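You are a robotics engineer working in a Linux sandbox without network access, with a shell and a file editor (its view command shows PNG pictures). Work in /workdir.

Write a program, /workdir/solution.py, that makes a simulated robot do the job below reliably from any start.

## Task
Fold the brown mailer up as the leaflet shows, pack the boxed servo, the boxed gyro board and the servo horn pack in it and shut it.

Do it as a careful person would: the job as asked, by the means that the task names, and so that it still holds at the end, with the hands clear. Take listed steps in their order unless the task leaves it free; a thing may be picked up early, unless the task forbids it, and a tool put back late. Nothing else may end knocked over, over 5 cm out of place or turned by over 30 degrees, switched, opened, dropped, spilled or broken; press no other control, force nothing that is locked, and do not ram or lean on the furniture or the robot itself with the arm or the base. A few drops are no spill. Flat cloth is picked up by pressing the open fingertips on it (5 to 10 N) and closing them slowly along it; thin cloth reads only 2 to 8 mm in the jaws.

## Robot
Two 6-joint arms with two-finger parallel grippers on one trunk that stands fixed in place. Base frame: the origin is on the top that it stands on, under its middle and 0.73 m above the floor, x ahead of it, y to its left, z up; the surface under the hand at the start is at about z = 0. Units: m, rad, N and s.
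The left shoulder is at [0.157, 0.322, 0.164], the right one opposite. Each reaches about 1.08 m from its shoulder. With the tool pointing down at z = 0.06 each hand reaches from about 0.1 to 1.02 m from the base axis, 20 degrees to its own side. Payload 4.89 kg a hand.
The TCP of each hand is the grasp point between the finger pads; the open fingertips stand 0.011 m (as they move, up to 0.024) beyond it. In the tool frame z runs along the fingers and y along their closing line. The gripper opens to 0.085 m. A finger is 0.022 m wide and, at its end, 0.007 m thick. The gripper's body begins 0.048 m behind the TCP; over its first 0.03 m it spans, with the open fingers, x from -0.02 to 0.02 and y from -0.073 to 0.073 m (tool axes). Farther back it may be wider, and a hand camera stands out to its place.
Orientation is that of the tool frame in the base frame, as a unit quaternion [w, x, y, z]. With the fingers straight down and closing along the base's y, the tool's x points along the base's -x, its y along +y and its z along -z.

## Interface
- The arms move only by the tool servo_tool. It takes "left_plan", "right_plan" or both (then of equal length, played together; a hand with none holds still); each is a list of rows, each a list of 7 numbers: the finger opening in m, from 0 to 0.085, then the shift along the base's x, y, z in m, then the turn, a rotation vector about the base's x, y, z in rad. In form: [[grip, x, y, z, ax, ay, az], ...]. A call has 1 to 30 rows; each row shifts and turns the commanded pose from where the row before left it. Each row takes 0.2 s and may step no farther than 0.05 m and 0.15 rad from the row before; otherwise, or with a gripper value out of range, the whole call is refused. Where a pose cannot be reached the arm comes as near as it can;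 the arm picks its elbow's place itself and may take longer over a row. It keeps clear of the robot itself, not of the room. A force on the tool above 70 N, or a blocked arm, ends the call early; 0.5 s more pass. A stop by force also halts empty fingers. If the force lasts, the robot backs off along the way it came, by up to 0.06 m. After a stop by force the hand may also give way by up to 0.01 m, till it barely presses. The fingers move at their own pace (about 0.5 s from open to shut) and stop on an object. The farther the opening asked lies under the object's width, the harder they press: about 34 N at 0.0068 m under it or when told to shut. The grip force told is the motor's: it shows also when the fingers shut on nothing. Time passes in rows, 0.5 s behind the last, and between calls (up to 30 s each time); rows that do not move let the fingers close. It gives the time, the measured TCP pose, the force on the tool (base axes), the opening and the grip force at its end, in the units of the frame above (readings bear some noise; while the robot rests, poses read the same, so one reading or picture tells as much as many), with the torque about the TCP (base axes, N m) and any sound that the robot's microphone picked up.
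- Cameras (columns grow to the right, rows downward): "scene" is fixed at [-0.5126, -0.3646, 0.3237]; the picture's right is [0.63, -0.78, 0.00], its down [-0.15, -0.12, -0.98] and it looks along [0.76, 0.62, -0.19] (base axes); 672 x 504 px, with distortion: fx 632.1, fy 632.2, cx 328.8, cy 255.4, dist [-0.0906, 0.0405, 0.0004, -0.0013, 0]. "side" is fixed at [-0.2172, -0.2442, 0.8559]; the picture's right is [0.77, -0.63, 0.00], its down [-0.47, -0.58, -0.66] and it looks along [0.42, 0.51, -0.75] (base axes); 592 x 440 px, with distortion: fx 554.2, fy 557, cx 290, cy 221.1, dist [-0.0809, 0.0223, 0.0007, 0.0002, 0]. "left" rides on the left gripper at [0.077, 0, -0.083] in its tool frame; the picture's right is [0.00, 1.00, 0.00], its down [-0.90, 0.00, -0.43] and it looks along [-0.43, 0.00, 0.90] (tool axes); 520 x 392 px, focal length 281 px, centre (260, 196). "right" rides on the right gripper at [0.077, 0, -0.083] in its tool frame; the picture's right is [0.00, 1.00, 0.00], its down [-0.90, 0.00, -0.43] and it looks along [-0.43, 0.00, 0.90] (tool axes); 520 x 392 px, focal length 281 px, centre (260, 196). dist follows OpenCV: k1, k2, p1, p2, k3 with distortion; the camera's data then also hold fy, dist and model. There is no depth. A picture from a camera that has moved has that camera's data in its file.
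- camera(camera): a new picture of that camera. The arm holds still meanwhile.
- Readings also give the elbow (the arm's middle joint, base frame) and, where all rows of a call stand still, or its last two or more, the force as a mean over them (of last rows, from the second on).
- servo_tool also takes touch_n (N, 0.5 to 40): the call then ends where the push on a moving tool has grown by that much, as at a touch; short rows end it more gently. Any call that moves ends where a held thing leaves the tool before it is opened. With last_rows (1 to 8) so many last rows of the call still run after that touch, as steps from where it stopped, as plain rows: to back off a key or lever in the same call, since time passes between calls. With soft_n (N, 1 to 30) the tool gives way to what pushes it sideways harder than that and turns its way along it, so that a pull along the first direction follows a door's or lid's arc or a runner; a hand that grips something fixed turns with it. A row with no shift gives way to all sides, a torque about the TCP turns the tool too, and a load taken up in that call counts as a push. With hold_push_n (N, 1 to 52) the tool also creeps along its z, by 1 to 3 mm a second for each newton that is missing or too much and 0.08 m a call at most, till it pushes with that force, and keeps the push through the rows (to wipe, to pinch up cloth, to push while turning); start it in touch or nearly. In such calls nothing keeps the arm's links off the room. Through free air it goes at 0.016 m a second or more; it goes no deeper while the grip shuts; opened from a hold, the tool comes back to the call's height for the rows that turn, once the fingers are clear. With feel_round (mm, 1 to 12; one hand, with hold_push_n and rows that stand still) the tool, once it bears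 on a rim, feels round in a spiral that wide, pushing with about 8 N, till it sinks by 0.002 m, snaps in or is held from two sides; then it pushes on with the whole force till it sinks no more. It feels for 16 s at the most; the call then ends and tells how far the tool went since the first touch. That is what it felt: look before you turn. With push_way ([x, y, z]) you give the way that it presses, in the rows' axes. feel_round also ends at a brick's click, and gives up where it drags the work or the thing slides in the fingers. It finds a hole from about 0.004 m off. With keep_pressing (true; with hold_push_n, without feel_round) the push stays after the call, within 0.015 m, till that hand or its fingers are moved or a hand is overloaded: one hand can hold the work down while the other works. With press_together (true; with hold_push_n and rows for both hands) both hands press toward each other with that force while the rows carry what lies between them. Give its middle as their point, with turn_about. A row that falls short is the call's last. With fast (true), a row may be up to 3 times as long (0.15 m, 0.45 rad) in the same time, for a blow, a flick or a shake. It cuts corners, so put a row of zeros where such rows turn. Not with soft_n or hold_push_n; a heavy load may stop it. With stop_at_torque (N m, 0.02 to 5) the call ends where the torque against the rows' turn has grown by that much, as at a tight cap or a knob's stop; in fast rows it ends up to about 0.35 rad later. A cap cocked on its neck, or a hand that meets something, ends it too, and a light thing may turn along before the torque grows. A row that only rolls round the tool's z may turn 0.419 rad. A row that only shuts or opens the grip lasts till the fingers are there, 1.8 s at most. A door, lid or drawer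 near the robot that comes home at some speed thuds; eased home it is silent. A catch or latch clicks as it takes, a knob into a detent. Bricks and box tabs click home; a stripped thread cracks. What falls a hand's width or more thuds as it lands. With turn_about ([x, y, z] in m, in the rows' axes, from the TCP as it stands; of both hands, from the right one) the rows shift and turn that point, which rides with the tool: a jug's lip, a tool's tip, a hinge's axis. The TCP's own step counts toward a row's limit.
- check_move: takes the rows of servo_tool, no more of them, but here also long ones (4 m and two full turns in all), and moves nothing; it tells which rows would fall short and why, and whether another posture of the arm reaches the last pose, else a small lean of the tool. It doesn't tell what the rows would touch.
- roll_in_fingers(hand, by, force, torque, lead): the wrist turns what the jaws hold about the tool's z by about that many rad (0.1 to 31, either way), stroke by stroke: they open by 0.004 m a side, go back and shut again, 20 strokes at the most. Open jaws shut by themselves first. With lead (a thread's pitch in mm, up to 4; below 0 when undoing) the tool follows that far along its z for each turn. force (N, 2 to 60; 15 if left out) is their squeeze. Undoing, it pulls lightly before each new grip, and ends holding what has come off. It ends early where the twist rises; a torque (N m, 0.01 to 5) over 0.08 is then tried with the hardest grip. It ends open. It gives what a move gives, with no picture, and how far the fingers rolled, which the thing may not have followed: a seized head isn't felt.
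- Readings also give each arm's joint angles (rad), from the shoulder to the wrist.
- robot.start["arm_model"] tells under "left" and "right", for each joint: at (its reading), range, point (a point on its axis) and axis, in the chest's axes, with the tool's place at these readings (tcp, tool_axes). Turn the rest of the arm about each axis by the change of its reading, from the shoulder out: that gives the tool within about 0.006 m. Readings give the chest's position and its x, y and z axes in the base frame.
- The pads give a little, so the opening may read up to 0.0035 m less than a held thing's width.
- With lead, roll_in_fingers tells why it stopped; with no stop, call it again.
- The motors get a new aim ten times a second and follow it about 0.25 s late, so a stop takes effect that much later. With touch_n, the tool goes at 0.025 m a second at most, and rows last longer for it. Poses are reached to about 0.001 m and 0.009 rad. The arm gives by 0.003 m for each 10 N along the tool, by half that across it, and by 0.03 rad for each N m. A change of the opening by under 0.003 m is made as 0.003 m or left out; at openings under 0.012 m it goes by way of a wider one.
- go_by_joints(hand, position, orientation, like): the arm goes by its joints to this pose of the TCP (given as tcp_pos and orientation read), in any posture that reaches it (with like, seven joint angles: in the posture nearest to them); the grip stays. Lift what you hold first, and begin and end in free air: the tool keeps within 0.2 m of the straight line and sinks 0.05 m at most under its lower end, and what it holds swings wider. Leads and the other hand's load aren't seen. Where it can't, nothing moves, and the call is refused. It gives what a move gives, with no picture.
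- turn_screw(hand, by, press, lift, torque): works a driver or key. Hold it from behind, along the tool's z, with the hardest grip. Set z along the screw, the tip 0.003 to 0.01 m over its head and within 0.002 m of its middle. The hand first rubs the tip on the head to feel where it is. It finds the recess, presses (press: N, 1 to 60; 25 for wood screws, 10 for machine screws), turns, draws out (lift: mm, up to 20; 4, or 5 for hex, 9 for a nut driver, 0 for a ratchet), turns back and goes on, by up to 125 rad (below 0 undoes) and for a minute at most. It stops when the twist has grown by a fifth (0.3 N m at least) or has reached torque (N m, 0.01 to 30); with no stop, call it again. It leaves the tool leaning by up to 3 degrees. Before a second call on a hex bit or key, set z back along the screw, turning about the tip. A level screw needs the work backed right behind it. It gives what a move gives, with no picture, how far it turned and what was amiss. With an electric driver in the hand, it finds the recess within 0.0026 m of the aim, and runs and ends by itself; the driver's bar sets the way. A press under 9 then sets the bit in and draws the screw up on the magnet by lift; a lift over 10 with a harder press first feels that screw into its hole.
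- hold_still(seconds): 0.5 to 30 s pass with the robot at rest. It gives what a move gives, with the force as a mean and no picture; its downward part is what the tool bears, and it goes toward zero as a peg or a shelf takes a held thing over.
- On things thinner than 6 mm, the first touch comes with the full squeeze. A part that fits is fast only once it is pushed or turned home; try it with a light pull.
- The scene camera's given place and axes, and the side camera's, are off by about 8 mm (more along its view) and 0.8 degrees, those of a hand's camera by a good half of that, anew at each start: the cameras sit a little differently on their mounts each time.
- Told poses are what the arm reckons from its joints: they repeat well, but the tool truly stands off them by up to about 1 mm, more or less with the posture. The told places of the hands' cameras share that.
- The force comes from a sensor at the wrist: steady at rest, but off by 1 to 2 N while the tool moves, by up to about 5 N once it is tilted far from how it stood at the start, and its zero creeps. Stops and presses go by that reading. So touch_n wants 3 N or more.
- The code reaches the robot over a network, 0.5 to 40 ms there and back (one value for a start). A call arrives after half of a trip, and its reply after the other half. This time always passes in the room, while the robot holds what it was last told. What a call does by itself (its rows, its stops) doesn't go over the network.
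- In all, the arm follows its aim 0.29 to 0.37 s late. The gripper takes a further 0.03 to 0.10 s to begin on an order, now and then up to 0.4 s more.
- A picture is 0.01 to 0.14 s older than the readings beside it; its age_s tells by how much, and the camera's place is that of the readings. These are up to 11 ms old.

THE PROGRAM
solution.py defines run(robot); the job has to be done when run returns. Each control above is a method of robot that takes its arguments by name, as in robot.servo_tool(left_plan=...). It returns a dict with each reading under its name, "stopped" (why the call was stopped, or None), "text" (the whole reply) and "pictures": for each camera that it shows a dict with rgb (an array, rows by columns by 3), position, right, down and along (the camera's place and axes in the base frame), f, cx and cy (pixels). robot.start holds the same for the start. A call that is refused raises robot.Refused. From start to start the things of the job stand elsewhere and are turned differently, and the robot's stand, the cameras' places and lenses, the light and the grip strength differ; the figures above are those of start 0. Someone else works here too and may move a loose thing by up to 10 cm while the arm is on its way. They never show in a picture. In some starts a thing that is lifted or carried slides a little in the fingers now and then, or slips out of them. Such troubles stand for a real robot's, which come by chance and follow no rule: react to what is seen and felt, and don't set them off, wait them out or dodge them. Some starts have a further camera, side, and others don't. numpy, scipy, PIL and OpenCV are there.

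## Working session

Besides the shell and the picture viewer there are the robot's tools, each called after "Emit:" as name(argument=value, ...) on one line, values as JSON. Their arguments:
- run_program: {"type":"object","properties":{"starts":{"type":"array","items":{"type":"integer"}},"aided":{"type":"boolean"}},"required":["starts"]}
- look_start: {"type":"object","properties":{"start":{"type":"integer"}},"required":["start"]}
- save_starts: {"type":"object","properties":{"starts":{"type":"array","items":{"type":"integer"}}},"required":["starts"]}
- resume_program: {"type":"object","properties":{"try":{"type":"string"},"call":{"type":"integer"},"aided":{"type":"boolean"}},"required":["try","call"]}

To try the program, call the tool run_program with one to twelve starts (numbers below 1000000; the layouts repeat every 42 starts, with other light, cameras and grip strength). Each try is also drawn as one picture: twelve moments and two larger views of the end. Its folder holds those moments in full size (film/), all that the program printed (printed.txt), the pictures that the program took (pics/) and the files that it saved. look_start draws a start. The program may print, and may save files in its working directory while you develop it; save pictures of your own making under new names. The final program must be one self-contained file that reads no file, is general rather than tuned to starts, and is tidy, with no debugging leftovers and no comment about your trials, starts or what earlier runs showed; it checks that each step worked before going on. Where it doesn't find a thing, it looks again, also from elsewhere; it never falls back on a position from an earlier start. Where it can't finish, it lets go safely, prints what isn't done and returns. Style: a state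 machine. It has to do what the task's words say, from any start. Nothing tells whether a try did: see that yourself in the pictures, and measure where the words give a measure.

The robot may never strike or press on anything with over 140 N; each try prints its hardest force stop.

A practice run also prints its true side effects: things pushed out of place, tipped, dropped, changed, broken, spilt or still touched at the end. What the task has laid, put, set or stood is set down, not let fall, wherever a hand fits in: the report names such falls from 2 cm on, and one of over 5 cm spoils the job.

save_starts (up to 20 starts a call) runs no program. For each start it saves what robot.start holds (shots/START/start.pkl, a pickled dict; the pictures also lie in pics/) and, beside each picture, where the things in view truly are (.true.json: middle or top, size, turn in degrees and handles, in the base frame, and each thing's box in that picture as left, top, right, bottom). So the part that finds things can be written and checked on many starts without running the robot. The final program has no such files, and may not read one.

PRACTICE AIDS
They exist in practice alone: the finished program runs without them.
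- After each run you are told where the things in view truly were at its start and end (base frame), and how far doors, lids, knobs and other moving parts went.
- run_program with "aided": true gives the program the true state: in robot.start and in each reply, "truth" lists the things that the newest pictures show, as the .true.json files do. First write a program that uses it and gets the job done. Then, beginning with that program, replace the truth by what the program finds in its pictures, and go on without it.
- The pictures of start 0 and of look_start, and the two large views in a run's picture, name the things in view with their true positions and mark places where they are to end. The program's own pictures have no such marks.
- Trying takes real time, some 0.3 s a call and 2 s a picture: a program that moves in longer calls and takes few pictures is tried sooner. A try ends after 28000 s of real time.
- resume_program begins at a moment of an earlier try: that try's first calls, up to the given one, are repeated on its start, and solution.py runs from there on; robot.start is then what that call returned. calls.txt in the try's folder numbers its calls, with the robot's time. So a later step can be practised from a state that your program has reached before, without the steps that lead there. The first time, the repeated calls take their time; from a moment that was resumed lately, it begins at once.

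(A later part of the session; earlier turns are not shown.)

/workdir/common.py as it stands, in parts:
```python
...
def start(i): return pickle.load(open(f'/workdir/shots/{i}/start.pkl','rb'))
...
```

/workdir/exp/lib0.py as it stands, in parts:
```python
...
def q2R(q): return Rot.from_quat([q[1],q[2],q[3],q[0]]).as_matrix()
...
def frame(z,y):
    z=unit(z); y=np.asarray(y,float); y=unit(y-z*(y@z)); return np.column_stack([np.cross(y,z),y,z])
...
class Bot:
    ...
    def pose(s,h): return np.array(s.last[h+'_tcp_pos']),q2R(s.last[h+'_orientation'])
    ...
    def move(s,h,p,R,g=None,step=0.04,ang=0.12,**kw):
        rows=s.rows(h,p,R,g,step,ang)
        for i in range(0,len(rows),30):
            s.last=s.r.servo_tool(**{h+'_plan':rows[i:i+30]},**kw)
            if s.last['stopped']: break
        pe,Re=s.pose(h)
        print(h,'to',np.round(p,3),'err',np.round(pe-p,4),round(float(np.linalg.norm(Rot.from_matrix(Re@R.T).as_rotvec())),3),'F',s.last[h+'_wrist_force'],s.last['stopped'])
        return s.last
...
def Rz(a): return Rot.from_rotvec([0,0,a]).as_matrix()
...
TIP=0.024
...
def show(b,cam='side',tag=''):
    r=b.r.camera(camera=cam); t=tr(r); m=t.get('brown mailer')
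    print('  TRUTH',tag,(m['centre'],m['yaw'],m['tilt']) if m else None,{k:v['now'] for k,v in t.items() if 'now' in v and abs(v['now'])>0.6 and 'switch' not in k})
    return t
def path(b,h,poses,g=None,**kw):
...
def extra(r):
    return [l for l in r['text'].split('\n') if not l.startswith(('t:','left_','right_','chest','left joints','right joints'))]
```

Emit:
run_program(starts=[23], aided=true)

```text
start 23: the program ran to its end; ended at 22 s after 20 calls; force stops 0; side effects: none; picture: runs/005_start23/film.png
truly, at the start (base frame, m): brown mailer middle [0.271, -0.088, 0.002], turned 123.0 degrees; boxed servo middle [0.241, -0.355, 0.01], turned -131.0 degrees; brown mailer inside top [0.267, -0.09, 0.003], turned 123.0 degrees; boxed gyro board middle [0.056, 0.094, 0.009], turned 40.0 degrees; servo horn pack middle [0.261, 0.208, 0.009], turned -30.0 degrees; brown mailer front wall middle [0.344, -0.04, 0.002], turned to 0.0 degrees (shut 90.0, open 0.0); brown mailer left front ear middle [0.406, -0.137, 0.002], turned to -0.0 degrees (shut 90.0, open 0.0); brown mailer right front ear middle [0.28, 0.055, 0.002], turned to -0.0 degrees (shut 90.0, open 0.0); brown mailer left inner wall middle [0.377, -0.251, 0.002], turned to 0.0 degrees (shut 90.0, open 0.0); brown mailer left wall top middle [0.358, -0.222, 0.002], turned to 0.0 degrees (shut 90.0, open 0.0)
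truly, at the end (base frame, m): brown mailer middle [0.269, -0.09, 0.002], turned 123.0 degrees; boxed servo middle [0.241, -0.355, 0.01], turned -131.0 degrees; brown mailer inside top [0.266, -0.092, 0.003], turned 123.0 degrees; boxed gyro board middle [0.056, 0.094, 0.009], turned 40.0 degrees; servo horn pack middle [0.261, 0.208, 0.009], turned -30.0 degrees; brown mailer front wall middle [0.342, -0.041, 0.002], turned to -0.3 degrees (shut 90.0, open 0.0); brown mailer back wall middle [0.195, -0.138, 0.002], turned to 0.1 degrees (shut 90.0, open 0.0); brown mailer right front ear middle [0.278, 0.054, 0.002], turned to 0.1 degrees (shut 90.0, open 0.0); brown mailer left back ear middle [0.26, -0.233, 0.002], turned to 0.0 degrees (shut 90.0, open 0.0); brown mailer left outer wall middle [0.338, -0.194, 0.002], turned to 0.0 degrees (shut 90.0, open 0.0); brown mailer right back ear middle [0.134, -0.041, 0.002], turned to 0.0 degrees (shut 90.0, open 0.0); brown mailer lid middle [0.123, -0.185, 0.002], turned to 0.0 degrees (shut 90.0, open 0.0); brown mailer right outer wall middle [0.201, 0.015, 0.002], turned to 0.0 degrees (shut 90.0, open 0.0); brown mailer left front ear middle [0.405, -0.138, 0.002], turned to 0.0 degrees (shut 90.0, open 0.0); brown mailer left wall top middle [0.357, -0.223, 0.002], turned to -0.0 degrees (shut 90.0, open 0.0); brown mailer left lid wing middle [0.181, -0.274, 0.002], turned to 0.0 degrees (shut 90.0, open 0.0)
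truly, parts that move: brown mailer front wall turns from 90 (shut) to 0 (open) degrees: 0 at the start, -0.3 to 0 on the way, -0.3 at the end; brown mailer left front ear turns from 90 (shut) to 0 (open) degrees: -0 at the start, -0 to -0 on the way, 0 at the end; brown mailer right front ear turns from 90 (shut) to 0 (open) degrees: -0 at the start, -0 to 0.1 on the way, 0.1 at the end; brown mailer left inner wall turns from 90 (shut) to 0 (open) degrees: 0 at the start, 0 to 0 on the way, 0 at the end; brown mailer left wall top turns from 90 (shut) to 0 (open) degrees: 0 at the start, 0 to 0 on the way, -0 at the end; brown mailer right outer wall turns from 90 (shut) to 0 (open) degrees: -0 at the start, -0 to -0 on the way, 0 at the end; brown mailer right wall top turns from 90 (shut) to 0 (open) degrees: 0 at the start, 0 to 0 on the way, -0 at the end; brown mailer left outer wall turns from 90 (shut) to 0 (open) degrees: -0 at the start, -0 to -0 on the way, 0 at the end
-0.01, 0.0]
left_opening: 0.0
left_finger_force: 30.0
left_joint angles: [0.653, 0.337, 0.0, 2.1, 2.44, 1.573, -0.335]
left_elbow: [0.1669, 0.329, 0.565]
right_tcp_pos: [0.2379, -0.117, 0.0993]
right_orientation: [0.165, -0.301, 0.921, 0.184]
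right_wrist_force: [-0.7, -1.1, -1.0]
right_mean force: [-0.69, -1.3, -0.82]
right_ft_torque: [0.22, -0.07, 0.04]
right_opening: 0.0
right_finger_force: 34.7
right_joint angles: [0.382, -0.431, 0.0, 2.779, 2.719, 1.23, -0.187]
right_elbow: [-0.107, -0.48, 0.55]
chest position: [0.0, -0.0, 0.1641]
chest axes: [[1.0, 0.0, 0.0], [0.0, 1.0, 0.0], [0.0, 0.0, 1.0]]
left to [ 0.351 -0.     0.025] err [0.0062 0.0041 0.0013] 0.007 F [-1.2, -0.4, 2.4] stopped in row 11 (left hand): the force on the tool changed by as much as was asked; the commanded pose now lies on the row's line, as far along as the tool got
t: 16.4
left_tcp_pos: [0.3572, 0.0037, 0.0262]
left_orientation: [-0.003, 0.478, 0.878, -0.001]
left_wrist_force: [-1.2, -0.4, 2.4]
left_ft_torque: [-0.02, 0.04, 0.0]
left_opening: 0.0
left_finger_force: 29.6
left_joint angles: [0.684, 0.333, 0.0, 2.098, 2.424, 1.567, -0.312]
left_elbow: [0.1631, 0.3269, 0.5662]
right_tcp_pos: [0.2379, -0.117, 0.0993]
right_orientation: [0.165, -0.301, 0.921, 0.184]
right_wrist_force: [-0.8, -1.3, -0.7]
right_ft_torque: [0.23, -0.08, 0.04]
right_opening: 0.0
right_finger_force: 34.9
right_joint angles: [0.382, -0.431, 0.0, 2.779, 2.719, 1.23, -0.187]
right_elbow: [-0.107, -0.48, 0.55]
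left joints allow a turn about the tool's z of: [2.618, -3.316]
chest position: [0.0, -0.0, 0.1641]
chest axes: [[1.0, 0.0, 0.0], [0.0, 1.0, 0.0], [0.0, 0.0, 1.0]]
stopped in row 11 (left hand): the force on the tool changed by as much as was asked; the commanded pose now lies on the row's line, as far along as the tool got
  TRUTH  ([0.269, -0.09, 0.002], 123.0, 0) {}
contact [ 0.02995821 -0.1222368   0.0262    ]
left path err [ 0.0009 -0.0002 -0.0012] 0.005 F [0.0, -0.2, -0.4] None []
  TRUTH  ([0.269, -0.09, 0.002], 123.0, 0) {}
left path err [ 0.      0.0005 -0.0001] 0.008 F [-0.1, 0.2, -0.5] None []
  TRUTH  ([0.269, -0.09, 0.002], 123.0, 0) {}
left path err [-0.0003  0.0001 -0.0001] 0.003 F [0.3, 0.5, -0.4] None []
  TRUTH  ([0.269, -0.09, 0.002], 123.0, 0) {}
  TRUTH  ([0.269, -0.09, 0.002], 123.0, 0) {}
left to [0.381 0.019 0.062] err [-0.      0.      0.0002] 0.008 F [-0.1, 0.1, -0.1] None
  TRUTH  ([0.269, -0.09, 0.002], 123.0, 0) {}
  TRUTH  ([0.269, -0.09, 0.002], 123.0, 0) {}
22.128681659698486
```

```bash
cd /workdir; grep -E "^(left|right) (to|path)|^stopped|short|TRUTH|would" runs/005_start23/printed.txt | cut -c1-330
```

```text
left to [0.389 0.024 0.15 ] err [0.0005 0.0003 0.    ] 0.004 F [0.2, 0.0, 0.4] None
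right to [ 0.237 -0.118  0.121] err [0.0002 0.0001 0.0007] 0.005 F [0.0, -1.3, -0.8] None
right to [ 0.237 -0.118  0.036] err [0.0006 0.0009 0.0637] 0.004 F [-0.7, -0.9, -0.5] None
right to [ 0.237 -0.118  0.016] err [0.0008 0.0004 0.0832] 0.005 F [-0.5, -1.2, -0.6] None
right hand out of reach, approached as far as the arm can: row 1 (row 1: the arm would meet the robot's body; short by 0.003 m and 0.0 rad)
left to [0.372 0.013 0.039] err [0.     0.0007 0.0001] 0.004 F [0.1, -0.1, 0.6] None
left to [0.372 0.013 0.019] err [-0.0002 -0.      0.0048] 0.004 F [-0.4, 0.0, 0.8] stopped in row 10 (left hand): the force on the tool changed by as much as was asked; the commanded pose now lies on the row's line, as far along as the tool got
stopped in row 10 (left hand): the force on the tool changed by as much as was asked; the commanded pose now lies on the row's line, as far along as the tool got
left to [0.372 0.013 0.025] err [ 0.0001 -0.0002 -0.0001] 0.01 F [0.0, -0.2, 0.1] None
left to [ 0.351 -0.     0.025] err [0.0062 0.0041 0.0013] 0.007 F [-1.2, -0.4, 2.4] stopped in row 11 (left hand): the force on the tool changed by as much as was asked; the commanded pose now lies on the row's line, as far along as the tool got
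stopped in row 11 (left hand): the force on the tool changed by as much as was asked; the commanded pose now lies on the row's line, as far along as the tool got
  TRUTH  ([0.269, -0.09, 0.002], 123.0, 0) {}
left path err [ 0.0009 -0.0002 -0.0012] 0.005 F [0.0, -0.2, -0.4] None []
  TRUTH  ([0.269, -0.09, 0.002], 123.0, 0) {}
left path err [ 0.      0.0005 -0.0001] 0.008 F [-0.1, 0.2, -0.5] None []
  TRUTH  ([0.269, -0.09, 0.002], 123.0, 0) {}
left path err [-0.0003  0.0001 -0.0001] 0.003 F [0.3, 0.5, -0.4] None []
  TRUTH  ([0.269, -0.09, 0.002], 123.0, 0) {}
  TRUTH  ([0.269, -0.09, 0.002], 123.0, 0) {}
left to [0.381 0.019 0.062] err [-0.      0.      0.0002] 0.008 F [-0.1, 0.1, -0.1] None
  TRUTH  ([0.269, -0.09, 0.002], 123.0, 0) {}
  TRUTH  ([0.269, -0.09, 0.002], 123.0, 0) {}
```

View /workdir/runs/005_start23/film.png

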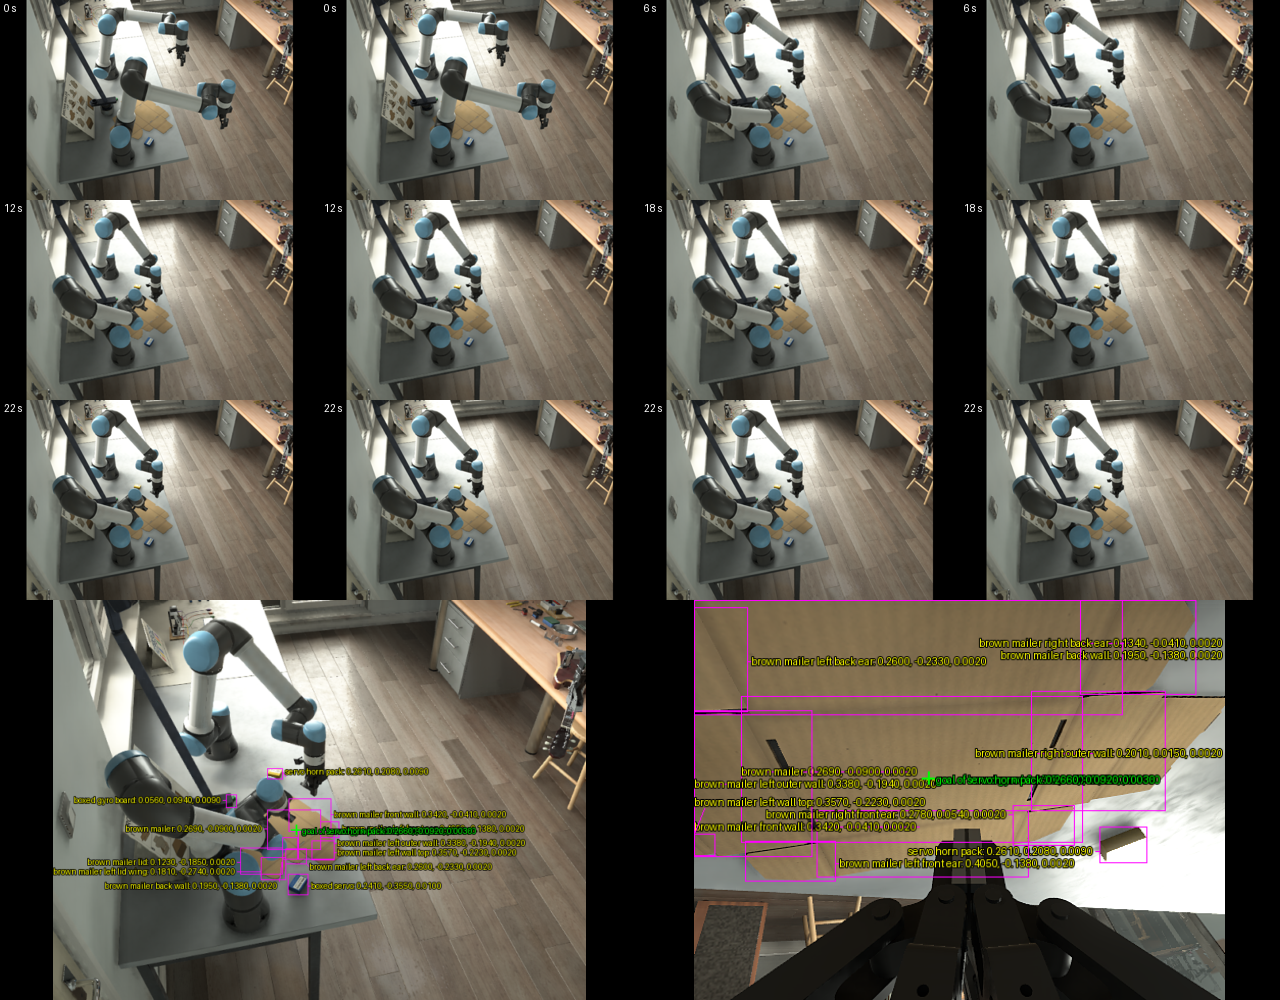

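```bash
cd /workdir; python3 - <<'E'
from common import *
from scipy.spatial.transform import Rotation as Rot
# reduce the arm model to zero readings
for i in (0,1,23):
  for h in ('left','right'):
    m=start(i)['arm_model'][h]; P=np.array(m['point']); A=np.array(m['axis']); q=np.array(m['at']); T=np.array(m['tcp']); X=np.array(m['tool_axes'])
    for j in range(7):
        if j==2: continue
        R=Rot.from_rotvec(-q[j]*A[j]/np.linalg.norm(A[j])).as_matrix(); o=P[j].copy()
        P[j+1:]=(P[j+1:]-o)@R.T+o; A[j+1:]=A[j+1:]@R.T; T=R@(T-o)+o; X=X@R.T
    print(i,h); print(np.round(np.hstack([P,A]),4)); print(np.round(T,4),np.round(X,3).tolist())
E
```

```text
0 left
[[ 6.000e-02  4.200e-01  0.000e+00  0.000e+00  0.000e+00 -1.000e+00]
 [ 6.000e-02  2.820e-01  0.000e+00 -0.000e+00  1.000e+00  0.000e+00]
 [ 6.000e-02  2.820e-01  0.000e+00  0.000e+00  0.000e+00  0.000e+00]
 [ 6.000e-02  4.131e-01  4.250e-01 -0.000e+00  1.000e+00 -0.000e+00]
 [ 6.010e-02  4.130e-01  8.170e-01  0.000e+00 -1.000e+00  0.000e+00]
 [ 6.010e-02  2.860e-01  8.170e-01  1.000e+00  0.000e+00  1.000e-04]
 [ 1.601e-01  1.860e-01  8.170e-01  0.000e+00  1.000e+00  0.000e+00]]
[0.1602 0.044  0.817 ] [[-1.0, 0.0, -0.0], [0.0, 0.0, -1.0], [-0.0, -1.0, -0.0]]
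0 right
[[ 6.000e-02 -4.200e-01  0.000e+00  0.000e+00  0.000e+00  1.000e+00]
 [ 6.000e-02 -2.821e-01  0.000e+00 -0.000e+00  1.000e+00  0.000e+00]
 [ 6.000e-02 -2.821e-01  0.000e+00  0.000e+00  0.000e+00  0.000e+00]
 [ 6.000e-02 -4.130e-01  4.251e-01 -0.000e+00  1.000e+00  0.000e+00]
 [ 6.000e-02 -4.130e-01  8.170e-01  0.000e+00 -1.000e+00 -0.000e+00]
 [ 6.000e-02 -2.860e-01  8.170e-01 -1.000e+00 -0.000e+00 -1.000e-04]
 [ 1.600e-01 -1.861e-01  8.171e-01 -0.000e+00  1.000e+00 -0.000e+00]]
[ 0.16   -0.044   0.8171] [[-1.0, -0.0, -0.0], [-0.0, 0.0, 1.0], [-0.0, 1.0, -0.0]]
1 left
[[ 6.000e-02  4.200e-01  0.000e+00  0.000e+00  0.000e+00 -1.000e+00]
 [ 6.000e-02  2.820e-01  0.000e+00 -0.000e+00  1.000e+00  0.000e+00]
 [ 6.000e-02  2.820e-01  0.000e+00  0.000e+00  0.000e+00  0.000e+00]
 [ 6.000e-02  4.130e-01  4.250e-01 -0.000e+00  1.000e+00 -0.000e+00]
 [ 5.990e-02  4.130e-01  8.170e-01  0.000e+00 -1.000e+00  0.000e+00]
 [ 5.990e-02  2.860e-01  8.170e-01  1.000e+00  0.000e+00 -0.000e+00]
 [ 1.599e-01  1.859e-01  8.170e-01 -1.000e-04  1.000e+00 -0.000e+00]]
[0.1599 0.0439 0.817 ] [[-1.0, -0.0, 0.0], [-0.0, -0.0, -1.0], [0.0, -1.0, 0.0]]
1 right
[[ 6.000e-02 -4.200e-01  0.000e+00  0.000e+00  0.000e+00  1.000e+00]
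 [ 6.000e-02 -2.821e-01  0.000e+00  0.000e+00  1.000e+00  0.000e+00]
 [ 6.000e-02 -2.821e-01  0.000e+00  0.000e+00  0.000e+00  0.000e+00]
 [ 6.000e-02 -4.130e-01  4.250e-01  0.000e+00  1.000e+00 -0.000e+00]
 [ 6.000e-02 -4.130e-01  8.170e-01 -0.000e+00 -1.000e+00 -0.000e+00]
 [ 5.990e-02 -2.860e-01  8.170e-01 -1.000e+00  0.000e+00 -1.000e-04]
 [ 1.599e-01 -1.860e-01  8.170e-01 -0.000e+00  1.000e+00  0.000e+00]]
[ 0.1599 -0.0439  0.817 ] [[-1.0, -0.0, -0.0], [-0.0, -0.0, 1.0], [-0.0, 1.0, 0.0]]
23 left
[[ 6.00e-02  4.20e-01  0.00e+00  0.00e+00  0.00e+00 -1.00e+00]
 [ 6.00e-02  2.82e-01  0.00e+00 -1.00e-04  1.00e+00  0.00e+00]
 [ 6.00e-02  2.82e-01  0.00e+00  0.00e+00  0.00e+00  0.00e+00]
 [ 6.00e-02  4.13e-01  4.25e-01 -1.00e-04  1.00e+00 -0.00e+00]
 [ 6.01e-02  4.13e-01  8.17e-01  1.00e-04 -1.00e+00 -0.00e+00]
 [ 6.00e-02  2.86e-01  8.17e-01  1.00e+00  1.00e-04 -1.00e-04]
 [ 1.60e-01  1.86e-01  8.17e-01 -0.00e+00  1.00e+00  1.00e-04]]
[0.1601 0.044  0.8171] [[-1.0, -0.0, 0.0], [-0.0, 0.0, -1.0], [0.0, -1.0, -0.0]]
23 right
[[ 6.000e-02 -4.200e-01  0.000e+00  0.000e+00  0.000e+00  1.000e+00]
 [ 6.000e-02 -2.820e-01  0.000e+00  0.000e+00  1.000e+00  0.000e+00]
 [ 6.000e-02 -2.820e-01  0.000e+00  0.000e+00  0.000e+00  0.000e+00]
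 [ 6.000e-02 -4.130e-01  4.251e-01  0.000e+00  1.000e+00 -0.000e+00]
 [ 6.000e-02 -4.130e-01  8.170e-01 -0.000e+00 -1.000e+00  0.000e+00]
 [ 6.010e-02 -2.860e-01  8.170e-01 -1.000e+00  0.000e+00  1.000e-04]
 [ 1.600e-01 -1.861e-01  8.171e-01  1.000e-04  1.000e+00  1.000e-04]]
[ 0.1601 -0.044   0.817 ] [[-1.0, 0.0, 0.0], [0.0, -0.0, 1.0], [0.0, 1.0, 0.0]]
```

```bash
cd /workdir; cat > exp/kin.py <<'E'
BASE=np.array([0.06,-0.42,0.164]); MIR=np.diag([1.,-1,1]); UP=np.array([0,0,1.])
QLO=np.array([-2.967,-1.658,0.035,-1.152,-2.967,-3.054]); QHI=np.array([2.967,1.955,2.862,4.765,2.967,3.054])
def ik(h,p,R,flip=1,back=False):
    if h=='left': p=MIR@p; R=MIR@R@MIR
    z=R[:,2]; w=p-0.242*z-BASE; rho=np.hypot(w[0],w[1])
    if rho<0.1345: return None
    q0=np.arctan2(w[1],w[0])-(np.pi-np.arcsin(0.134/rho) if back else np.arcsin(0.134/rho)); q0=(q0+np.pi)%(2*np.pi)-np.pi
    er=np.array([np.cos(q0),np.sin(q0),0]); el=np.array([-er[1],er[0],0])
    q5=flip*np.arccos(np.clip(z@el,-1,1)); v=-np.cross(el,z)/np.sin(q5)
    phi=np.arctan2(-v[2],v@er); a=w-0.1*v; r,hh=a@er,a[2]
    c=(r*r+hh*hh-0.425**2-0.392**2)/(2*0.425*0.392)
    if abs(c)>1: return None
    q3=np.arccos(c); q1=np.arctan2(r,hh)-np.arctan2(0.392*np.sin(q3),0.425+0.392*c)
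    q4=(q1+q3-phi+1.335)%(2*np.pi)-1.335
    q6=np.arctan2(np.cross(-v,R[:,0])@z,-v@R[:,0])
    return np.array([q0,q1,q3,q4,q5,q6])
def fk(h,q):
    er=np.array([np.cos(q[0]),np.sin(q[0]),0]); el=np.array([-er[1],er[0],0])
    u=lambda a: np.sin(a)*er+np.cos(a)*UP
    e=BASE+0.425*u(q[1]); w1=e+0.392*u(q[1]+q[2]); v=u(q[1]+q[2]-q[3]+np.pi/2)
    wc=w1+0.134*el+0.1*v; z=np.cos(q[4])*el-np.sin(q[4])*np.cross(v,el); x=-np.cos(q[5])*v-np.sin(q[5])*np.cross(z,v)
    R=np.column_stack([x,np.cross(z,x),z]); p=wc+0.242*z
    pts=dict(el=el,e=e,w1=w1,v=v,wc=wc,base=BASE)
    if h=='left': p=MIR@p; R=MIR@R@MIR; pts={k:MIR@a for k,a in pts.items()}
    return p,R,pts
def joints(r,h): q=r[h+'_joint angles']; return np.array(q[:2]+q[3:])
E
cat exp/lib0.py exp/kin.py > /tmp/k.py; python3 - <<'E'
import sys; sys.path.insert(0,'/tmp')
from k import *
from common import start
for i in (0,1,5):
  s=start(i)
  for h in ('left','right'):
    p,R=np.array(s[h+'_tcp_pos']),q2R(s[h+'_orientation']); q=joints(s,h)
    print(np.round(ik(h,p,R)-q,3), np.round(fk(h,q)[0]-p,4), np.abs(fk(h,q)[1]-R).max().round(3))
c=np.array([0.271,-0.088,0]); M=Rz(123*D)
W=lambda x,y,z: c+M@np.array([x,y,z])/1000
for sg in (1,-1):
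    Rh=frame(M@[-0.4,-0.3,-1],M@[sg,0,0]); print(np.round(ik('left',W(20,25,0)-Rh[:,2]*TIP,Rh),2),Rh[:,0])
    Rf=frame(M@[0,0,-1],M@[0,sg,0]); print(np.round(ik('right',W(-30,-125,0)-Rf[:,2]*TIP,Rf),2),Rf[:,0])
E
```

```text
[-0.002 -0.002  0.002  0.001 -0.     0.   ] [ 0.0007 -0.0002  0.0003] 0.002
[-0. -0.  0. -0. -0. -0.] [ 0.0002  0.0001 -0.0001] 0.0
[ 0.    -0.    -0.001  0.    -0.     0.   ] [-0.      0.0003 -0.0004] 0.001
[-0.001 -0.001  0.     0.001 -0.001 -0.001] [ 0.0001  0.0002 -0.0005] 0.002
[-0.001 -0.     0.    -0.001 -0.    -0.001] [-0.0001 -0.0004  0.0003] 0.001
[ 0.001 -0.     0.     0.001 -0.    -0.001] [-0.0003 -0.0002  0.    ] 0.002
[1.14 0.42 2.24 3.   1.89 1.6 ] [-0.80330071 -0.52166958 -0.28734789]
[ 0.57  0.32  2.13  2.45  1.57 -1.57] [ 0.54463904 -0.83867057  0.        ]
[ 1.14  0.42  2.24  3.    1.89 -1.54] [0.80330071 0.52166958 0.28734789]
[0.57 0.32 2.13 2.45 1.57 1.57] [-0.54463904  0.83867057  0.        ]
```

```bash
cd /workdir; cat > exp/e3.py <<'E'
def run(robot):
    b=Bot(robot); c=np.array([0.271,-0.088,0]); M=Rz(123*D)
    W=lambda x,y,z: c+M@np.array([x,y,z])/1000
    Rh=frame(M@[-0.4,-0.4,-1],M@[1,0,0])
    Rf=frame(M@[0,0,-1],M@[0,1,0])
    b.move('left',W(20,25,150)-Rh[:,2]*TIP,Rh,0.0)
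    b.move('left',W(20,25,15)-Rh[:,2]*TIP,Rh)
    r=b.move('left',W(20,25,-5)-Rh[:,2]*TIP,Rh,step=0.004,touch_n=20)
    b.move('right',W(-30,-160,150),Rf,0.0)
    b.move('right',W(-30,-140,10)-Rf[:,2]*TIP,Rf)
    r=b.move('right',W(-30,-140,-5)-Rf[:,2]*TIP,Rf,step=0.002,touch_n=4)
    p,_=b.pose('right'); z0=p[2]; print('table',z0)
    for k in range(14):
        b.last=robot.servo_tool(right_plan=[[0,*(M@[0,0.001 if k>3 else 0.002,0]),0,0,0]]+[[0]*7]*2)
        print(np.round(M.T@(b.pose('right')[0]-c)*1000,1),np.round(M.T@b.last['right_mean force'],1),np.round(M.T@b.last['left_mean force'],1))
    for k in range(14):
        b.last=robot.servo_tool(right_plan=[[0,*(M@[0,0.001,0]),0,0,0]]+[[0]*7]*2)
        F=M.T@b.last['right_mean force']
        print(np.round(M.T@(b.pose('right')[0]-c)*1000,1),np.round(F,1),np.round(M.T@b.last['left_mean force'],1))
        if F[1]<-5: break
    L=0.062
    for k in range(14):
        a0,a1=k*2.5*D,(k+1)*2.5*D
        b.last=robot.servo_tool(right_plan=[[0,*(M@[0,L*(np.cos(a0)-np.cos(a1)),L*(np.sin(a1)-np.sin(a0))]),0,0,0]]+[[0]*7]*2)
        F=M.T@b.last['right_mean force']
        print(np.round(M.T@(b.pose('right')[0]-c)*1000,1),np.round(F,1),np.round(M.T@b.last['left_mean force'],1))
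    show(b);show(b,'right')
    b.move('right',b.pose('right')[0]+M@[0,-0.04,0.0],Rf)
    show(b,'right')
E
cat exp/lib0.py exp/kin.py exp/e3.py > solution.py
```

```text
(no output)
```

Emit:
run_program(starts=[23], aided=true)

```text
start 23: the program ran to its end; ended at 68 s after 52 calls; force stops 0; side effects: pk mailer is still touched; picture: runs/006_start23/film.png
truly, at the start (base frame, m): brown mailer middle [0.271, -0.088, 0.002], turned 123.0 degrees; boxed servo middle [0.241, -0.355, 0.01], turned -131.0 degrees; brown mailer inside top [0.267, -0.09, 0.003], turned 123.0 degrees; boxed gyro board middle [0.056, 0.094, 0.009], turned 40.0 degrees; servo horn pack middle [0.261, 0.208, 0.009], turned -30.0 degrees; brown mailer front wall middle [0.344, -0.04, 0.002], turned to 0.0 degrees (shut 90.0, open 0.0); brown mailer left front ear middle [0.406, -0.137, 0.002], turned to -0.0 degrees (shut 90.0, open 0.0); brown mailer right front ear middle [0.28, 0.055, 0.002], turned to -0.0 degrees (shut 90.0, open 0.0); brown mailer left inner wall middle [0.377, -0.251, 0.002], turned to 0.0 degrees (shut 90.0, open 0.0); brown mailer left wall top middle [0.358, -0.222, 0.002], turned to 0.0 degrees (shut 90.0, open 0.0)
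truly, at the end (base frame, m): brown mailer middle [0.258, -0.096, 0.002], turned 122.0 degrees; boxed servo middle [0.241, -0.355, 0.01], turned -131.0 degrees; brown mailer inside top [0.255, -0.098, 0.003], turned 122.0 degrees; boxed gyro board middle [0.056, 0.094, 0.009], turned 40.0 degrees; servo horn pack middle [0.261, 0.208, 0.009], turned -30.0 degrees; brown mailer back wall middle [0.183, -0.143, 0.002], turned to -0.0 degrees (shut 90.0, open 0.0); brown mailer front wall middle [0.332, -0.05, 0.002], turned to 0.6 degrees (shut 90.0, open 0.0); brown mailer right outer wall middle [0.192, 0.01, 0.002], turned to 0.0 degrees (shut 90.0, open 0.0); brown mailer right back ear middle [0.124, -0.045, 0.002], turned to 0.0 degrees (shut 90.0, open 0.0); brown mailer left front ear middle [0.392, -0.148, 0.002], turned to 0.0 degrees (shut 90.0, open 0.0); brown mailer right wall top middle [0.173, 0.039, 0.002], turned to -0.0 degrees (shut 90.0, open 0.0); brown mailer right front ear middle [0.271, 0.047, 0.002], turned to 0.0 degrees (shut 90.0, open 0.0); brown mailer left outer wall middle [0.324, -0.202, 0.002], turned to 0.0 degrees (shut 90.0, open 0.0); brown mailer lid middle [0.11, -0.189, 0.002], turned to 0.0 degrees (shut 90.0, open 0.0); brown mailer left back ear middle [0.245, -0.24, 0.002], turned to 0.0 degrees (shut 90.0, open 0.0); brown mailer right inner wall middle [0.155, 0.068, 0.002], turned to -0.0 degrees (shut 90.0, open 0.0)
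truly, parts that move: brown mailer front wall turns from 90 (shut) to 0 (open) degrees: 0 at the start, 0 to 0.7 on the way, 0.6 at the end; brown mailer left front ear turns from 90 (shut) to 0 (open) degrees: -0 at the start, -0 to -0 on the way, 0 at the end; brown mailer right front ear turns from 90 (shut) to 0 (open) degrees: -0 at the start, -0 to -0 on the way, 0 at the end; brown mailer left inner wall turns from 90 (shut) to 0 (open) degrees: 0 at the start, 0 to 0 on the way, 0 at the end; brown mailer left wall top turns from 90 (shut) to 0 (open) degrees: 0 at the start, 0 to 0 on the way, 0 at the end; brown mailer back wall turns from 90 (shut) to 0 (open) degrees: -0 at the start, -0 to -0 on the way, -0 at the end; brown mailer right back ear turns from 90 (shut) to 0 (open) degrees: 0 at the start, 0 to 0 on the way, 0 at the end; brown mailer right outer wall turns from 90 (shut) to 0 (open) degrees: -0 at the start, -0 to -0 on the way, 0 at the end
 -0.2] [ 0.3 -0.8  0.8]
[ -29.8 -132.2   24.2] [-0.1  0.  -0.4] [ 0.4 -0.8  0.8]
[ -29.8 -130.9   23.9] [-0.  -0.3 -0.3] [ 0.4 -0.8  0.8]
[ -29.8 -130.9   23.9] [-0.  -0.3 -0.3] [ 0.4 -0.8  0.8]
[ -29.9 -129.5   23.9] [-0.2 -0.1 -0.4] [ 0.4 -0.8  0.8]
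[ -29.9 -128.2   23.9] [-0.1  0.1 -0.3] [ 0.4 -0.8  0.8]
[ -29.9 -128.2   23.9] [-0.1  0.1 -0.3] [ 0.4 -0.7  0.8]
[ -29.8 -126.8   24. ] [-0.3  0.  -0.1] [ 0.4 -0.8  0.8]
[ -29.6 -125.3   23.9] [-0.2 -0.4 -0.2] [ 0.3 -0.8  0.8]
[ -29.6 -125.3   23.9] [-0.2 -0.4 -0.2] [ 0.4 -0.7  0.8]
[ -30.  -124.1   23.9] [-0.4 -0.8 -0.1] [ 1.1 -0.2  1. ]
[ -30.  -122.8   24.2] [-0.3 -1.6  0. ] [ 0.8 -0.1  0.8]
[ -30.  -121.5   24.1] [-0.6 -1.3  0. ] [ 1.  -0.1  1. ]
[ -30.  -121.5   24.1] [-0.6 -1.2  0. ] [ 1.  -0.2  0.7]
[ -29.9 -120.4   24.2] [-0.5 -1.3  0.1] [ 0.6 -0.1  0.7]
[ -29.7 -119.2   24.3] [-0.4 -1.   0.1] [ 0.8 -0.2  0.9]
[ -29.8 -117.7   24.2] [-0.2 -1.   0.1] [ 0.8 -0.1  0.9]
[ -29.8 -117.7   24.2] [-0.1 -0.9  0.2] [ 0.6 -0.2  0.7]
[ -29.9 -116.6   24.5] [-0.6 -1.5  0.3] [0.6 0.1 0.7]
[ -29.8 -115.4   24. ] [-0.4 -1.9  1.3] [ 0.7 -0.   0.8]
[ -29.6 -114.1   23.9] [ 0.  -1.   0.2] [ 0.8 -0.2  0.9]
[ -29.1 -113.5   24. ] [-0.5 -1.1  0.1] [ 0.9 -0.2  0.8]
[ -29.4 -112.2   24.2] [-0.3 -1.2  0.1] [ 0.7 -0.1  0.8]
[ -29.3 -111.    24.2] [-0.2 -1.4  0.1] [ 0.8 -0.   0.8]
[ -29.3 -111.    24.2] [-0.1 -1.4  0.2] [0.8 0.1 0.7]
[ -29.4 -109.8   24.4] [-0.4 -1.2  0.2] [ 0.7 -0.2  0.7]
[ -29.5 -109.9   26.3] [-0.2  0.  -0.2] [ 0.7 -0.1  0.7]
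[ -29.2 -109.7   29.4] [-0.3  0.1 -0.1] [0.7 0.  0.7]
[ -29.6 -109.4   32.5] [-0.1  0.1 -0.2] [ 0.7 -0.   0.7]
[ -29.1 -108.5   34.3] [-0.1  0.1 -0.4] [ 0.7 -0.1  0.7]
[ -29.8 -107.8   37.3] [-0.3  0.  -0.1] [ 0.7 -0.1  0.7]
[ -29.7 -107.9   40.3] [ 0.   0.1 -0.2] [ 0.7 -0.1  0.7]
[ -29.8 -106.2   42.1] [-0.3  0.1 -0.2] [ 0.7 -0.2  0.7]
[ -29.8 -106.5   45.2] [-0.4  0.1 -0.4] [ 0.7 -0.2  0.6]
[ -29.7 -104.8   47. ] [-0.2  0.4 -0.3] [ 0.7 -0.2  0.6]
[ -29.8 -103.5   50.1] [-0.1  0.1 -0.3] [ 0.7 -0.2  0.7]
[ -29.7 -102.5   52.7] [-0.1  0.2 -0.3] [ 0.7 -0.2  0.7]
[ -29.7 -101.    55. ] [-0.1  0.1 -0.4] [ 0.7 -0.3  0.6]
[-29.8 -99.7  56.6] [ 0.   0.2 -0.4] [ 0.7 -0.3  0.7]
[-29.6 -98.5  59.3] [-0.1  0.  -0.3] [ 0.7 -0.3  0.7]
  TRUTH  ([0.258, -0.096, 0.002], 122.0, 0) {'front wall': 0.7}
  TRUTH  ([0.258, -0.096, 0.002], 122.0, 0) {'front wall': 0.7}
right to [ 0.403 -0.037  0.059] err [-0.0002 -0.0007  0.0004] 0.007 F [0.3, -0.2, -0.1] None
  TRUTH  ([0.258, -0.096, 0.002], 122.0, 0) {}
```

```bash
cd /workdir; head -8 runs/006_start23/printed.txt | cut -c1-250; cat > exp/e3.py <<'E'
def run(robot):
    b=Bot(robot); c=np.array([0.271,-0.088,0]); M=Rz(123*D)
    W=lambda x,y,z: c+M@np.array([x,y,z])/1000
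    Rh=frame(M@[-0.4,-0.4,-1],M@[1,0,0])
    Rf=frame(M@[0,0,-1],M@[0,1,0])
    b.move('left',W(20,25,150)-Rh[:,2]*TIP,Rh,0.0)
    b.move('left',W(20,25,15)-Rh[:,2]*TIP,Rh)
    r=b.move('left',W(20,25,-5)-Rh[:,2]*TIP,Rh,step=0.004,touch_n=6)
    b.last=robot.servo_tool(left_plan=[[0]*7]*6,hold_push_n=25,keep_pressing=True,push_way=[0,0,-1]); print(extra(b.last),b.last['left_wrist_force'],b.last['left_tcp_pos'])
    b.move('right',W(-30,-160,150),Rf,0.0)
    b.move('right',W(-30,-130,10)-Rf[:,2]*TIP,Rf)
    r=b.move('right',W(-30,-130,-5)-Rf[:,2]*TIP,Rf,step=0.002,touch_n=4)
    p,_=b.pose('right'); z0=p[2]; print('table',z0)
    for k in range(10):
        b.last=robot.servo_tool(right_plan=[[0,*(M@[0,0.0013,0]),0,0,0]]+[[0]*7]*2)
        F=M.T@b.last['right_mean force']
        print(np.round(M.T@(b.pose('right')[0]-c)*1000,1),np.round(F,1),np.round(M.T@b.last['left_mean force'],1))
        if F[1]<-5: break
    L=0.062
    for k in range(14):
        a0,a1=k*2.5*D,(k+1)*2.5*D
        b.last=robot.servo_tool(right_plan=[[0,*(M@[0,L*(np.cos(a0)-np.cos(a1)),L*(np.sin(a1)-np.sin(a0))]),0,0,0]]+[[0]*7]*2)
        F=M.T@b.last['right_mean force']
        print(np.round(M.T@(b.pose('right')[0]-c)*1000,1),np.round(F,1),np.round(M.T@b.last['left_mean force'],1))
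    show(b);show(b,'right')
    b.move('right',b.pose('right')[0]+M@[0,-0.04,0.0],Rf)
    show(b,'right')
E
cat exp/lib0.py exp/kin.py exp/e3.py > solution.py
```

```text
left to [ 0.228 -0.082  0.171] err [-0.0005  0.0001 -0.0004] 0.008 F [0.2, 0.7, -0.8] None
left to [ 0.228 -0.082  0.036] err [ 0.     -0.0001 -0.0004] 0.006 F [0.3, 0.6, -0.3] None
left to [ 0.228 -0.082  0.016] err [-0.0001 -0.0003  0.0124] 0.007 F [-0.6, 0.9, 2.3] stopped in row 5 (left hand): the force on the tool changed by as much as was asked; the commanded pose now lies on the row's line, as far along as the tool got
right to [ 0.422 -0.026  0.15 ] err [-0.0002 -0.0003  0.    ] 0.006 F [-0.2, -0.3, -0.4] None
right to [ 0.405 -0.037  0.034] err [-0.0001  0.0001 -0.0005] 0.008 F [0.0, -0.2, 0.3] None
right to [ 0.405 -0.037  0.019] err [-0.0002 -0.0001  0.0049] 0.008 F [0.0, 0.3, 0.5] stopped in row 8 (right hand): the force on the tool changed by as much as was asked; the commanded pose now lies on the row's line, as far along as the tool got
table 0.0239
[ -30.3 -138.4   23.8] [-0.1 -0.1  0.4] [ 0.3 -0.8  0.8]
```

Emit:
run_program(starts=[23], aided=true)

```text
start 23: the program ran to its end; ended at 42 s after 31 calls; force stops 0; side effects: pk mailer is still touched; picture: runs/007_start23/film.png
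truly, at the start (base frame, m): brown mailer middle [0.271, -0.088, 0.002], turned 123.0 degrees; boxed servo middle [0.241, -0.355, 0.01], turned -131.0 degrees; brown mailer inside top [0.267, -0.09, 0.003], turned 123.0 degrees; boxed gyro board middle [0.056, 0.094, 0.009], turned 40.0 degrees; servo horn pack middle [0.261, 0.208, 0.009], turned -30.0 degrees; brown mailer front wall middle [0.344, -0.04, 0.002], turned to 0.0 degrees (shut 90.0, open 0.0); brown mailer left front ear middle [0.406, -0.137, 0.002], turned to -0.0 degrees (shut 90.0, open 0.0); brown mailer right front ear middle [0.28, 0.055, 0.002], turned to -0.0 degrees (shut 90.0, open 0.0); brown mailer left inner wall middle [0.377, -0.251, 0.002], turned to 0.0 degrees (shut 90.0, open 0.0); brown mailer left wall top middle [0.358, -0.222, 0.002], turned to 0.0 degrees (shut 90.0, open 0.0)
truly, at the end (base frame, m): brown mailer middle [0.27, -0.089, 0.002], turned 123.0 degrees; boxed servo middle [0.241, -0.355, 0.01], turned -131.0 degrees; brown mailer inside top [0.267, -0.092, 0.003], turned 123.0 degrees; boxed gyro board middle [0.056, 0.094, 0.009], turned 40.0 degrees; servo horn pack middle [0.261, 0.208, 0.009], turned -30.0 degrees; brown mailer back wall middle [0.197, -0.137, 0.002], turned to 0.0 degrees (shut 90.0, open 0.0); brown mailer front wall middle [0.344, -0.042, 0.002], turned to -0.0 degrees (shut 90.0, open 0.0); brown mailer right back ear middle [0.135, -0.04, 0.002], turned to 0.0 degrees (shut 90.0, open 0.0); brown mailer right outer wall middle [0.202, 0.015, 0.002], turned to 0.0 degrees (shut 90.0, open 0.0); brown mailer left front ear middle [0.406, -0.139, 0.002], turned to -0.0 degrees (shut 90.0, open 0.0); brown mailer right wall top middle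 [0.183, 0.045, 0.002], turned to -0.0 degrees (shut 90.0, open 0.0); brown mailer lid middle [0.124, -0.184, 0.002], turned to -0.0 degrees (shut 90.0, open 0.0); brown mailer right front ear middle [0.281, 0.054, 0.002], turned to 0.0 degrees (shut 90.0, open 0.0); brown mailer left back ear middle [0.26, -0.233, 0.002], turned to 0.0 degrees (shut 90.0, open 0.0); brown mailer left outer wall middle [0.339, -0.194, 0.002], turned to 0.0 degrees (shut 90.0, open 0.0); brown mailer right lid wing middle [0.067, -0.096, 0.002], turned to 0.0 degrees (shut 90.0, open 0.0)
truly, parts that move: brown mailer front wall turns from 90 (shut) to 0 (open) degrees: 0 at the start, 0 to 11.9 on the way, -0 at the end; brown mailer left front ear turns from 90 (shut) to 0 (open) degrees: -0 at the start, -0 to -0 on the way, -0 at the end; brown mailer right front ear turns from 90 (shut) to 0 (open) degrees: -0 at the start, -0 to -0 on the way, 0 at the end; brown mailer left inner wall turns from 90 (shut) to 0 (open) degrees: 0 at the start, 0 to 0 on the way, 0 at the end; brown mailer left wall top turns from 90 (shut) to 0 (open) degrees: 0 at the start, 0 to 0 on the way, 0 at the end; brown mailer back wall turns from 90 (shut) to 0 (open) degrees: -0 at the start, -0 to -0 on the way, 0 at the end; brown mailer right back ear turns from 90 (shut) to 0 (open) degrees: 0 at the start, 0 to 0 on the way, 0 at the end; brown mailer right outer wall turns from 90 (shut) to 0 (open) degrees: -0 at the start, -0 to -0 on the way, 0 at the end
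left to [ 0.228 -0.082  0.171] err [-0.0006  0.0006 -0.001 ] 0.007 F [0.5, 0.3, -0.3] None
left to [ 0.228 -0.082  0.036] err [ 0.     -0.0001  0.0008] 0.003 F [0.5, 0.8, -0.5] None
left to [ 0.228 -0.082  0.016] err [ 0.     -0.0003  0.0126] 0.002 F [0.6, 1.1, 1.6] stopped in row 5 (left hand): the force on the tool changed by as much as was asked; the commanded pose now lies on the row's line, as far along as the tool got
[] [-0.7, 6.1, 24.5] [0.2276, -0.0824, 0.0274]
right to [ 0.422 -0.026  0.15 ] err [-0.0004  0.     -0.0001] 0.002 F [-0.1, -0.1, -0.4] None
right to [ 0.396 -0.042  0.034] err [0.0004 0.0001 0.0002] 0.003 F [-0.1, 0.1, -0.1] None
right to [ 0.396 -0.042  0.019] err [-0.0002 -0.0001  0.0049] 0.003 F [-0.1, -0.3, 0.4] stopped in row 8 (right hand): the force on the tool changed by as much as was asked; the commanded pose now lies on the row's line, as far along as the tool got
table 0.0239
[ -30.1 -128.6   24. ] [-0.1 -0.1 -0.2] [ 5.1 -2.6 24.3]
[ -30.  -127.2   24.1] [ 0.1  0.2 -0.3] [ 5.  -2.6 24.2]
[ -29.9 -125.6   24. ] [-0.1  0.2 -0.4] [ 5.  -2.5 24.2]
[ -30.  -124.7   24.2] [ 0.1 -2.2 -0.4] [ 4.9 -2.5 24.2]
[ -30.  -124.4   24.5] [ 0.1 -4.1 -0.6] [ 4.8 -2.5 24.2]
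[ -30.4 -123.8   24.7] [-0.7 -6.5  0. ] [ 4.7 -2.1 24. ]
[ -30.2 -123.7   26.9] [-2.2 -6.3 -0.9] [ 4.6 -1.8 24. ]
[ -30.4 -123.7   29.4] [-2.2 -5.9 -1.4] [ 4.5 -1.7 24.1]
[ -30.4 -123.4   32. ] [-2.3 -5.2 -1.9] [ 4.4 -1.6 24.1]
[ -30.3 -122.9   34.3] [-2.1 -5.5 -2.2] [ 4.3 -1.4 24. ]
[ -30.8 -122.    37.2] [-1.3 -6.  -2.5] [ 4.1 -0.9 23.9]
[ -30.  -119.8   40.1] [-0.5 -0.3 -0.3] [ 4.  -0.6 23.8]
[ -30.8 -119.    42.3] [-0.2  0.1 -0.4] [ 3.9 -0.5 23.8]
[ -30.1 -118.5   45.2] [-0.2  0.1 -0.6] [ 3.9 -0.5 23.8]
[ -30.1 -117.1   47.5] [-0.4 -0.4 -0.4] [ 3.8 -0.5 23.8]
[ -30.7 -116.3   50.5] [-0.2  0.3 -0.2] [ 3.8 -0.5 23.8]
[ -29.9 -115.7   52.7] [ 0.1  0.  -0.6] [ 3.8 -0.5 23.8]
[ -30.2 -113.9   54.5] [-0.  -0.1 -0.4] [ 3.8 -0.5 23.7]
[ -30.1 -112.7   57.5] [-0.1 -0.1 -0.5] [ 3.7 -0.5 23.7]
[ -30.3 -111.    59.6] [-0.2  0.1 -0.3] [ 3.7 -0.4 23.8]
  TRUTH  ([0.27, -0.089, 0.002], 123.0, 0) {}
  TRUTH  ([0.27, -0.089, 0.002], 123.0, 0) {}
right to [ 0.414 -0.031  0.06 ] err [-0.0002  0.     -0.0004] 0.003 F [-0.2, -0.5, 0.0] None
  TRUTH  ([0.27, -0.089, 0.002], 123.0, 0) {}
```

```bash
cd /workdir; cat >> exp/lib0.py <<'E'
def rel(b,h,steps,g=None,**kw):
    if g is not None: b.grip[h]=g
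    rows=[[b.grip[h],*map(float,d),*map(float,r)] for d,r in steps]
    b.last=b.r.servo_tool(**{h+'_plan':rows},**kw); return b.last
Z3=np.zeros(3)
E
cat > exp/e4.py <<'E'
def run(robot):
    b=Bot(robot); c=np.array([0.271,-0.088,0]); M=Rz(123*D)
    W=lambda x,y,z: c+M@np.array([x,y,z])/1000
    def rep(tag): 
        p,R=b.pose('right'); print(tag,np.round(M.T@(p+R[:,2]*tip-c)*1000,1),np.round(M.T@b.last['right_wrist_force'],1),np.round(M.T@b.last['right_ft_torque'],2),np.round(M.T@b.last['left_wrist_force'],1),b.last['t'],extra(b.last))
    Rh=frame(M@[-0.4,-0.6,-1],M@[1,0,0]); tip=0.019
    Rf=frame(M@[0,0,-1],M@[1,0,0])
    if Rf[:,0]@M[:,1]>0: Rf=Rf@Rz(np.pi)
    b.move('left',W(20,25,150)-Rh[:,2]*TIP,Rh,0.0)
    b.move('left',W(20,25,15)-Rh[:,2]*TIP,Rh)
    r=b.move('left',W(20,25,-5)-Rh[:,2]*TIP,Rh,step=0.004,touch_n=6)
    b.last=robot.servo_tool(left_plan=[[0]*7]*6,hold_push_n=25,keep_pressing=True,push_way=[0,0,-1])
    R1=Rz(4*D)@Rf
    b.move('right',W(0,-160,150),R1,0.06)
    b.move('right',W(0,-138,10)-Rf[:,2]*tip,R1)
    r=b.move('right',W(0,-138,-8)-Rf[:,2]*tip,R1,step=0.002,touch_n=4)
    rep('table'); tip=b.pose('right')[0][2]; print(tip)
    way=list(map(float,M[:,1])); kw=dict(hold_push_n=6,push_way=way)
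    rel(b,'right',[(Z3,Z3)]*6,**kw); rep('pushed')
    rel(b,'right',[(UP*0.001,-M[:,1]*1.7*D)]*3+[(Z3,Z3)],**kw); rep('A up')
    rel(b,'right',[(Z3,-UP*1*D)]*8+[(Z3,Z3)],**kw); rep('yaw')
    rel(b,'right',[(UP*0.001,M[:,1]*1.7*D)]*6+[(Z3,Z3)],**kw); rep('B up')
    rel(b,'right',[(Z3,UP*1*D)]*8+[(Z3,Z3)],**kw); rep('yaw')
    show(b,'right')
    for k in range(8):
        rel(b,'right',[(UP*0.002,Z3)]*2+[(Z3,Z3)]*2,**kw); rep('up')
    show(b,'right')
    b.move('right',b.pose('right')[0]+M@[0,-0.04,0.0],Rf)
    show(b,'right')
E
cat exp/lib0.py exp/kin.py exp/e4.py > solution.py
```

```text
(no output)
```

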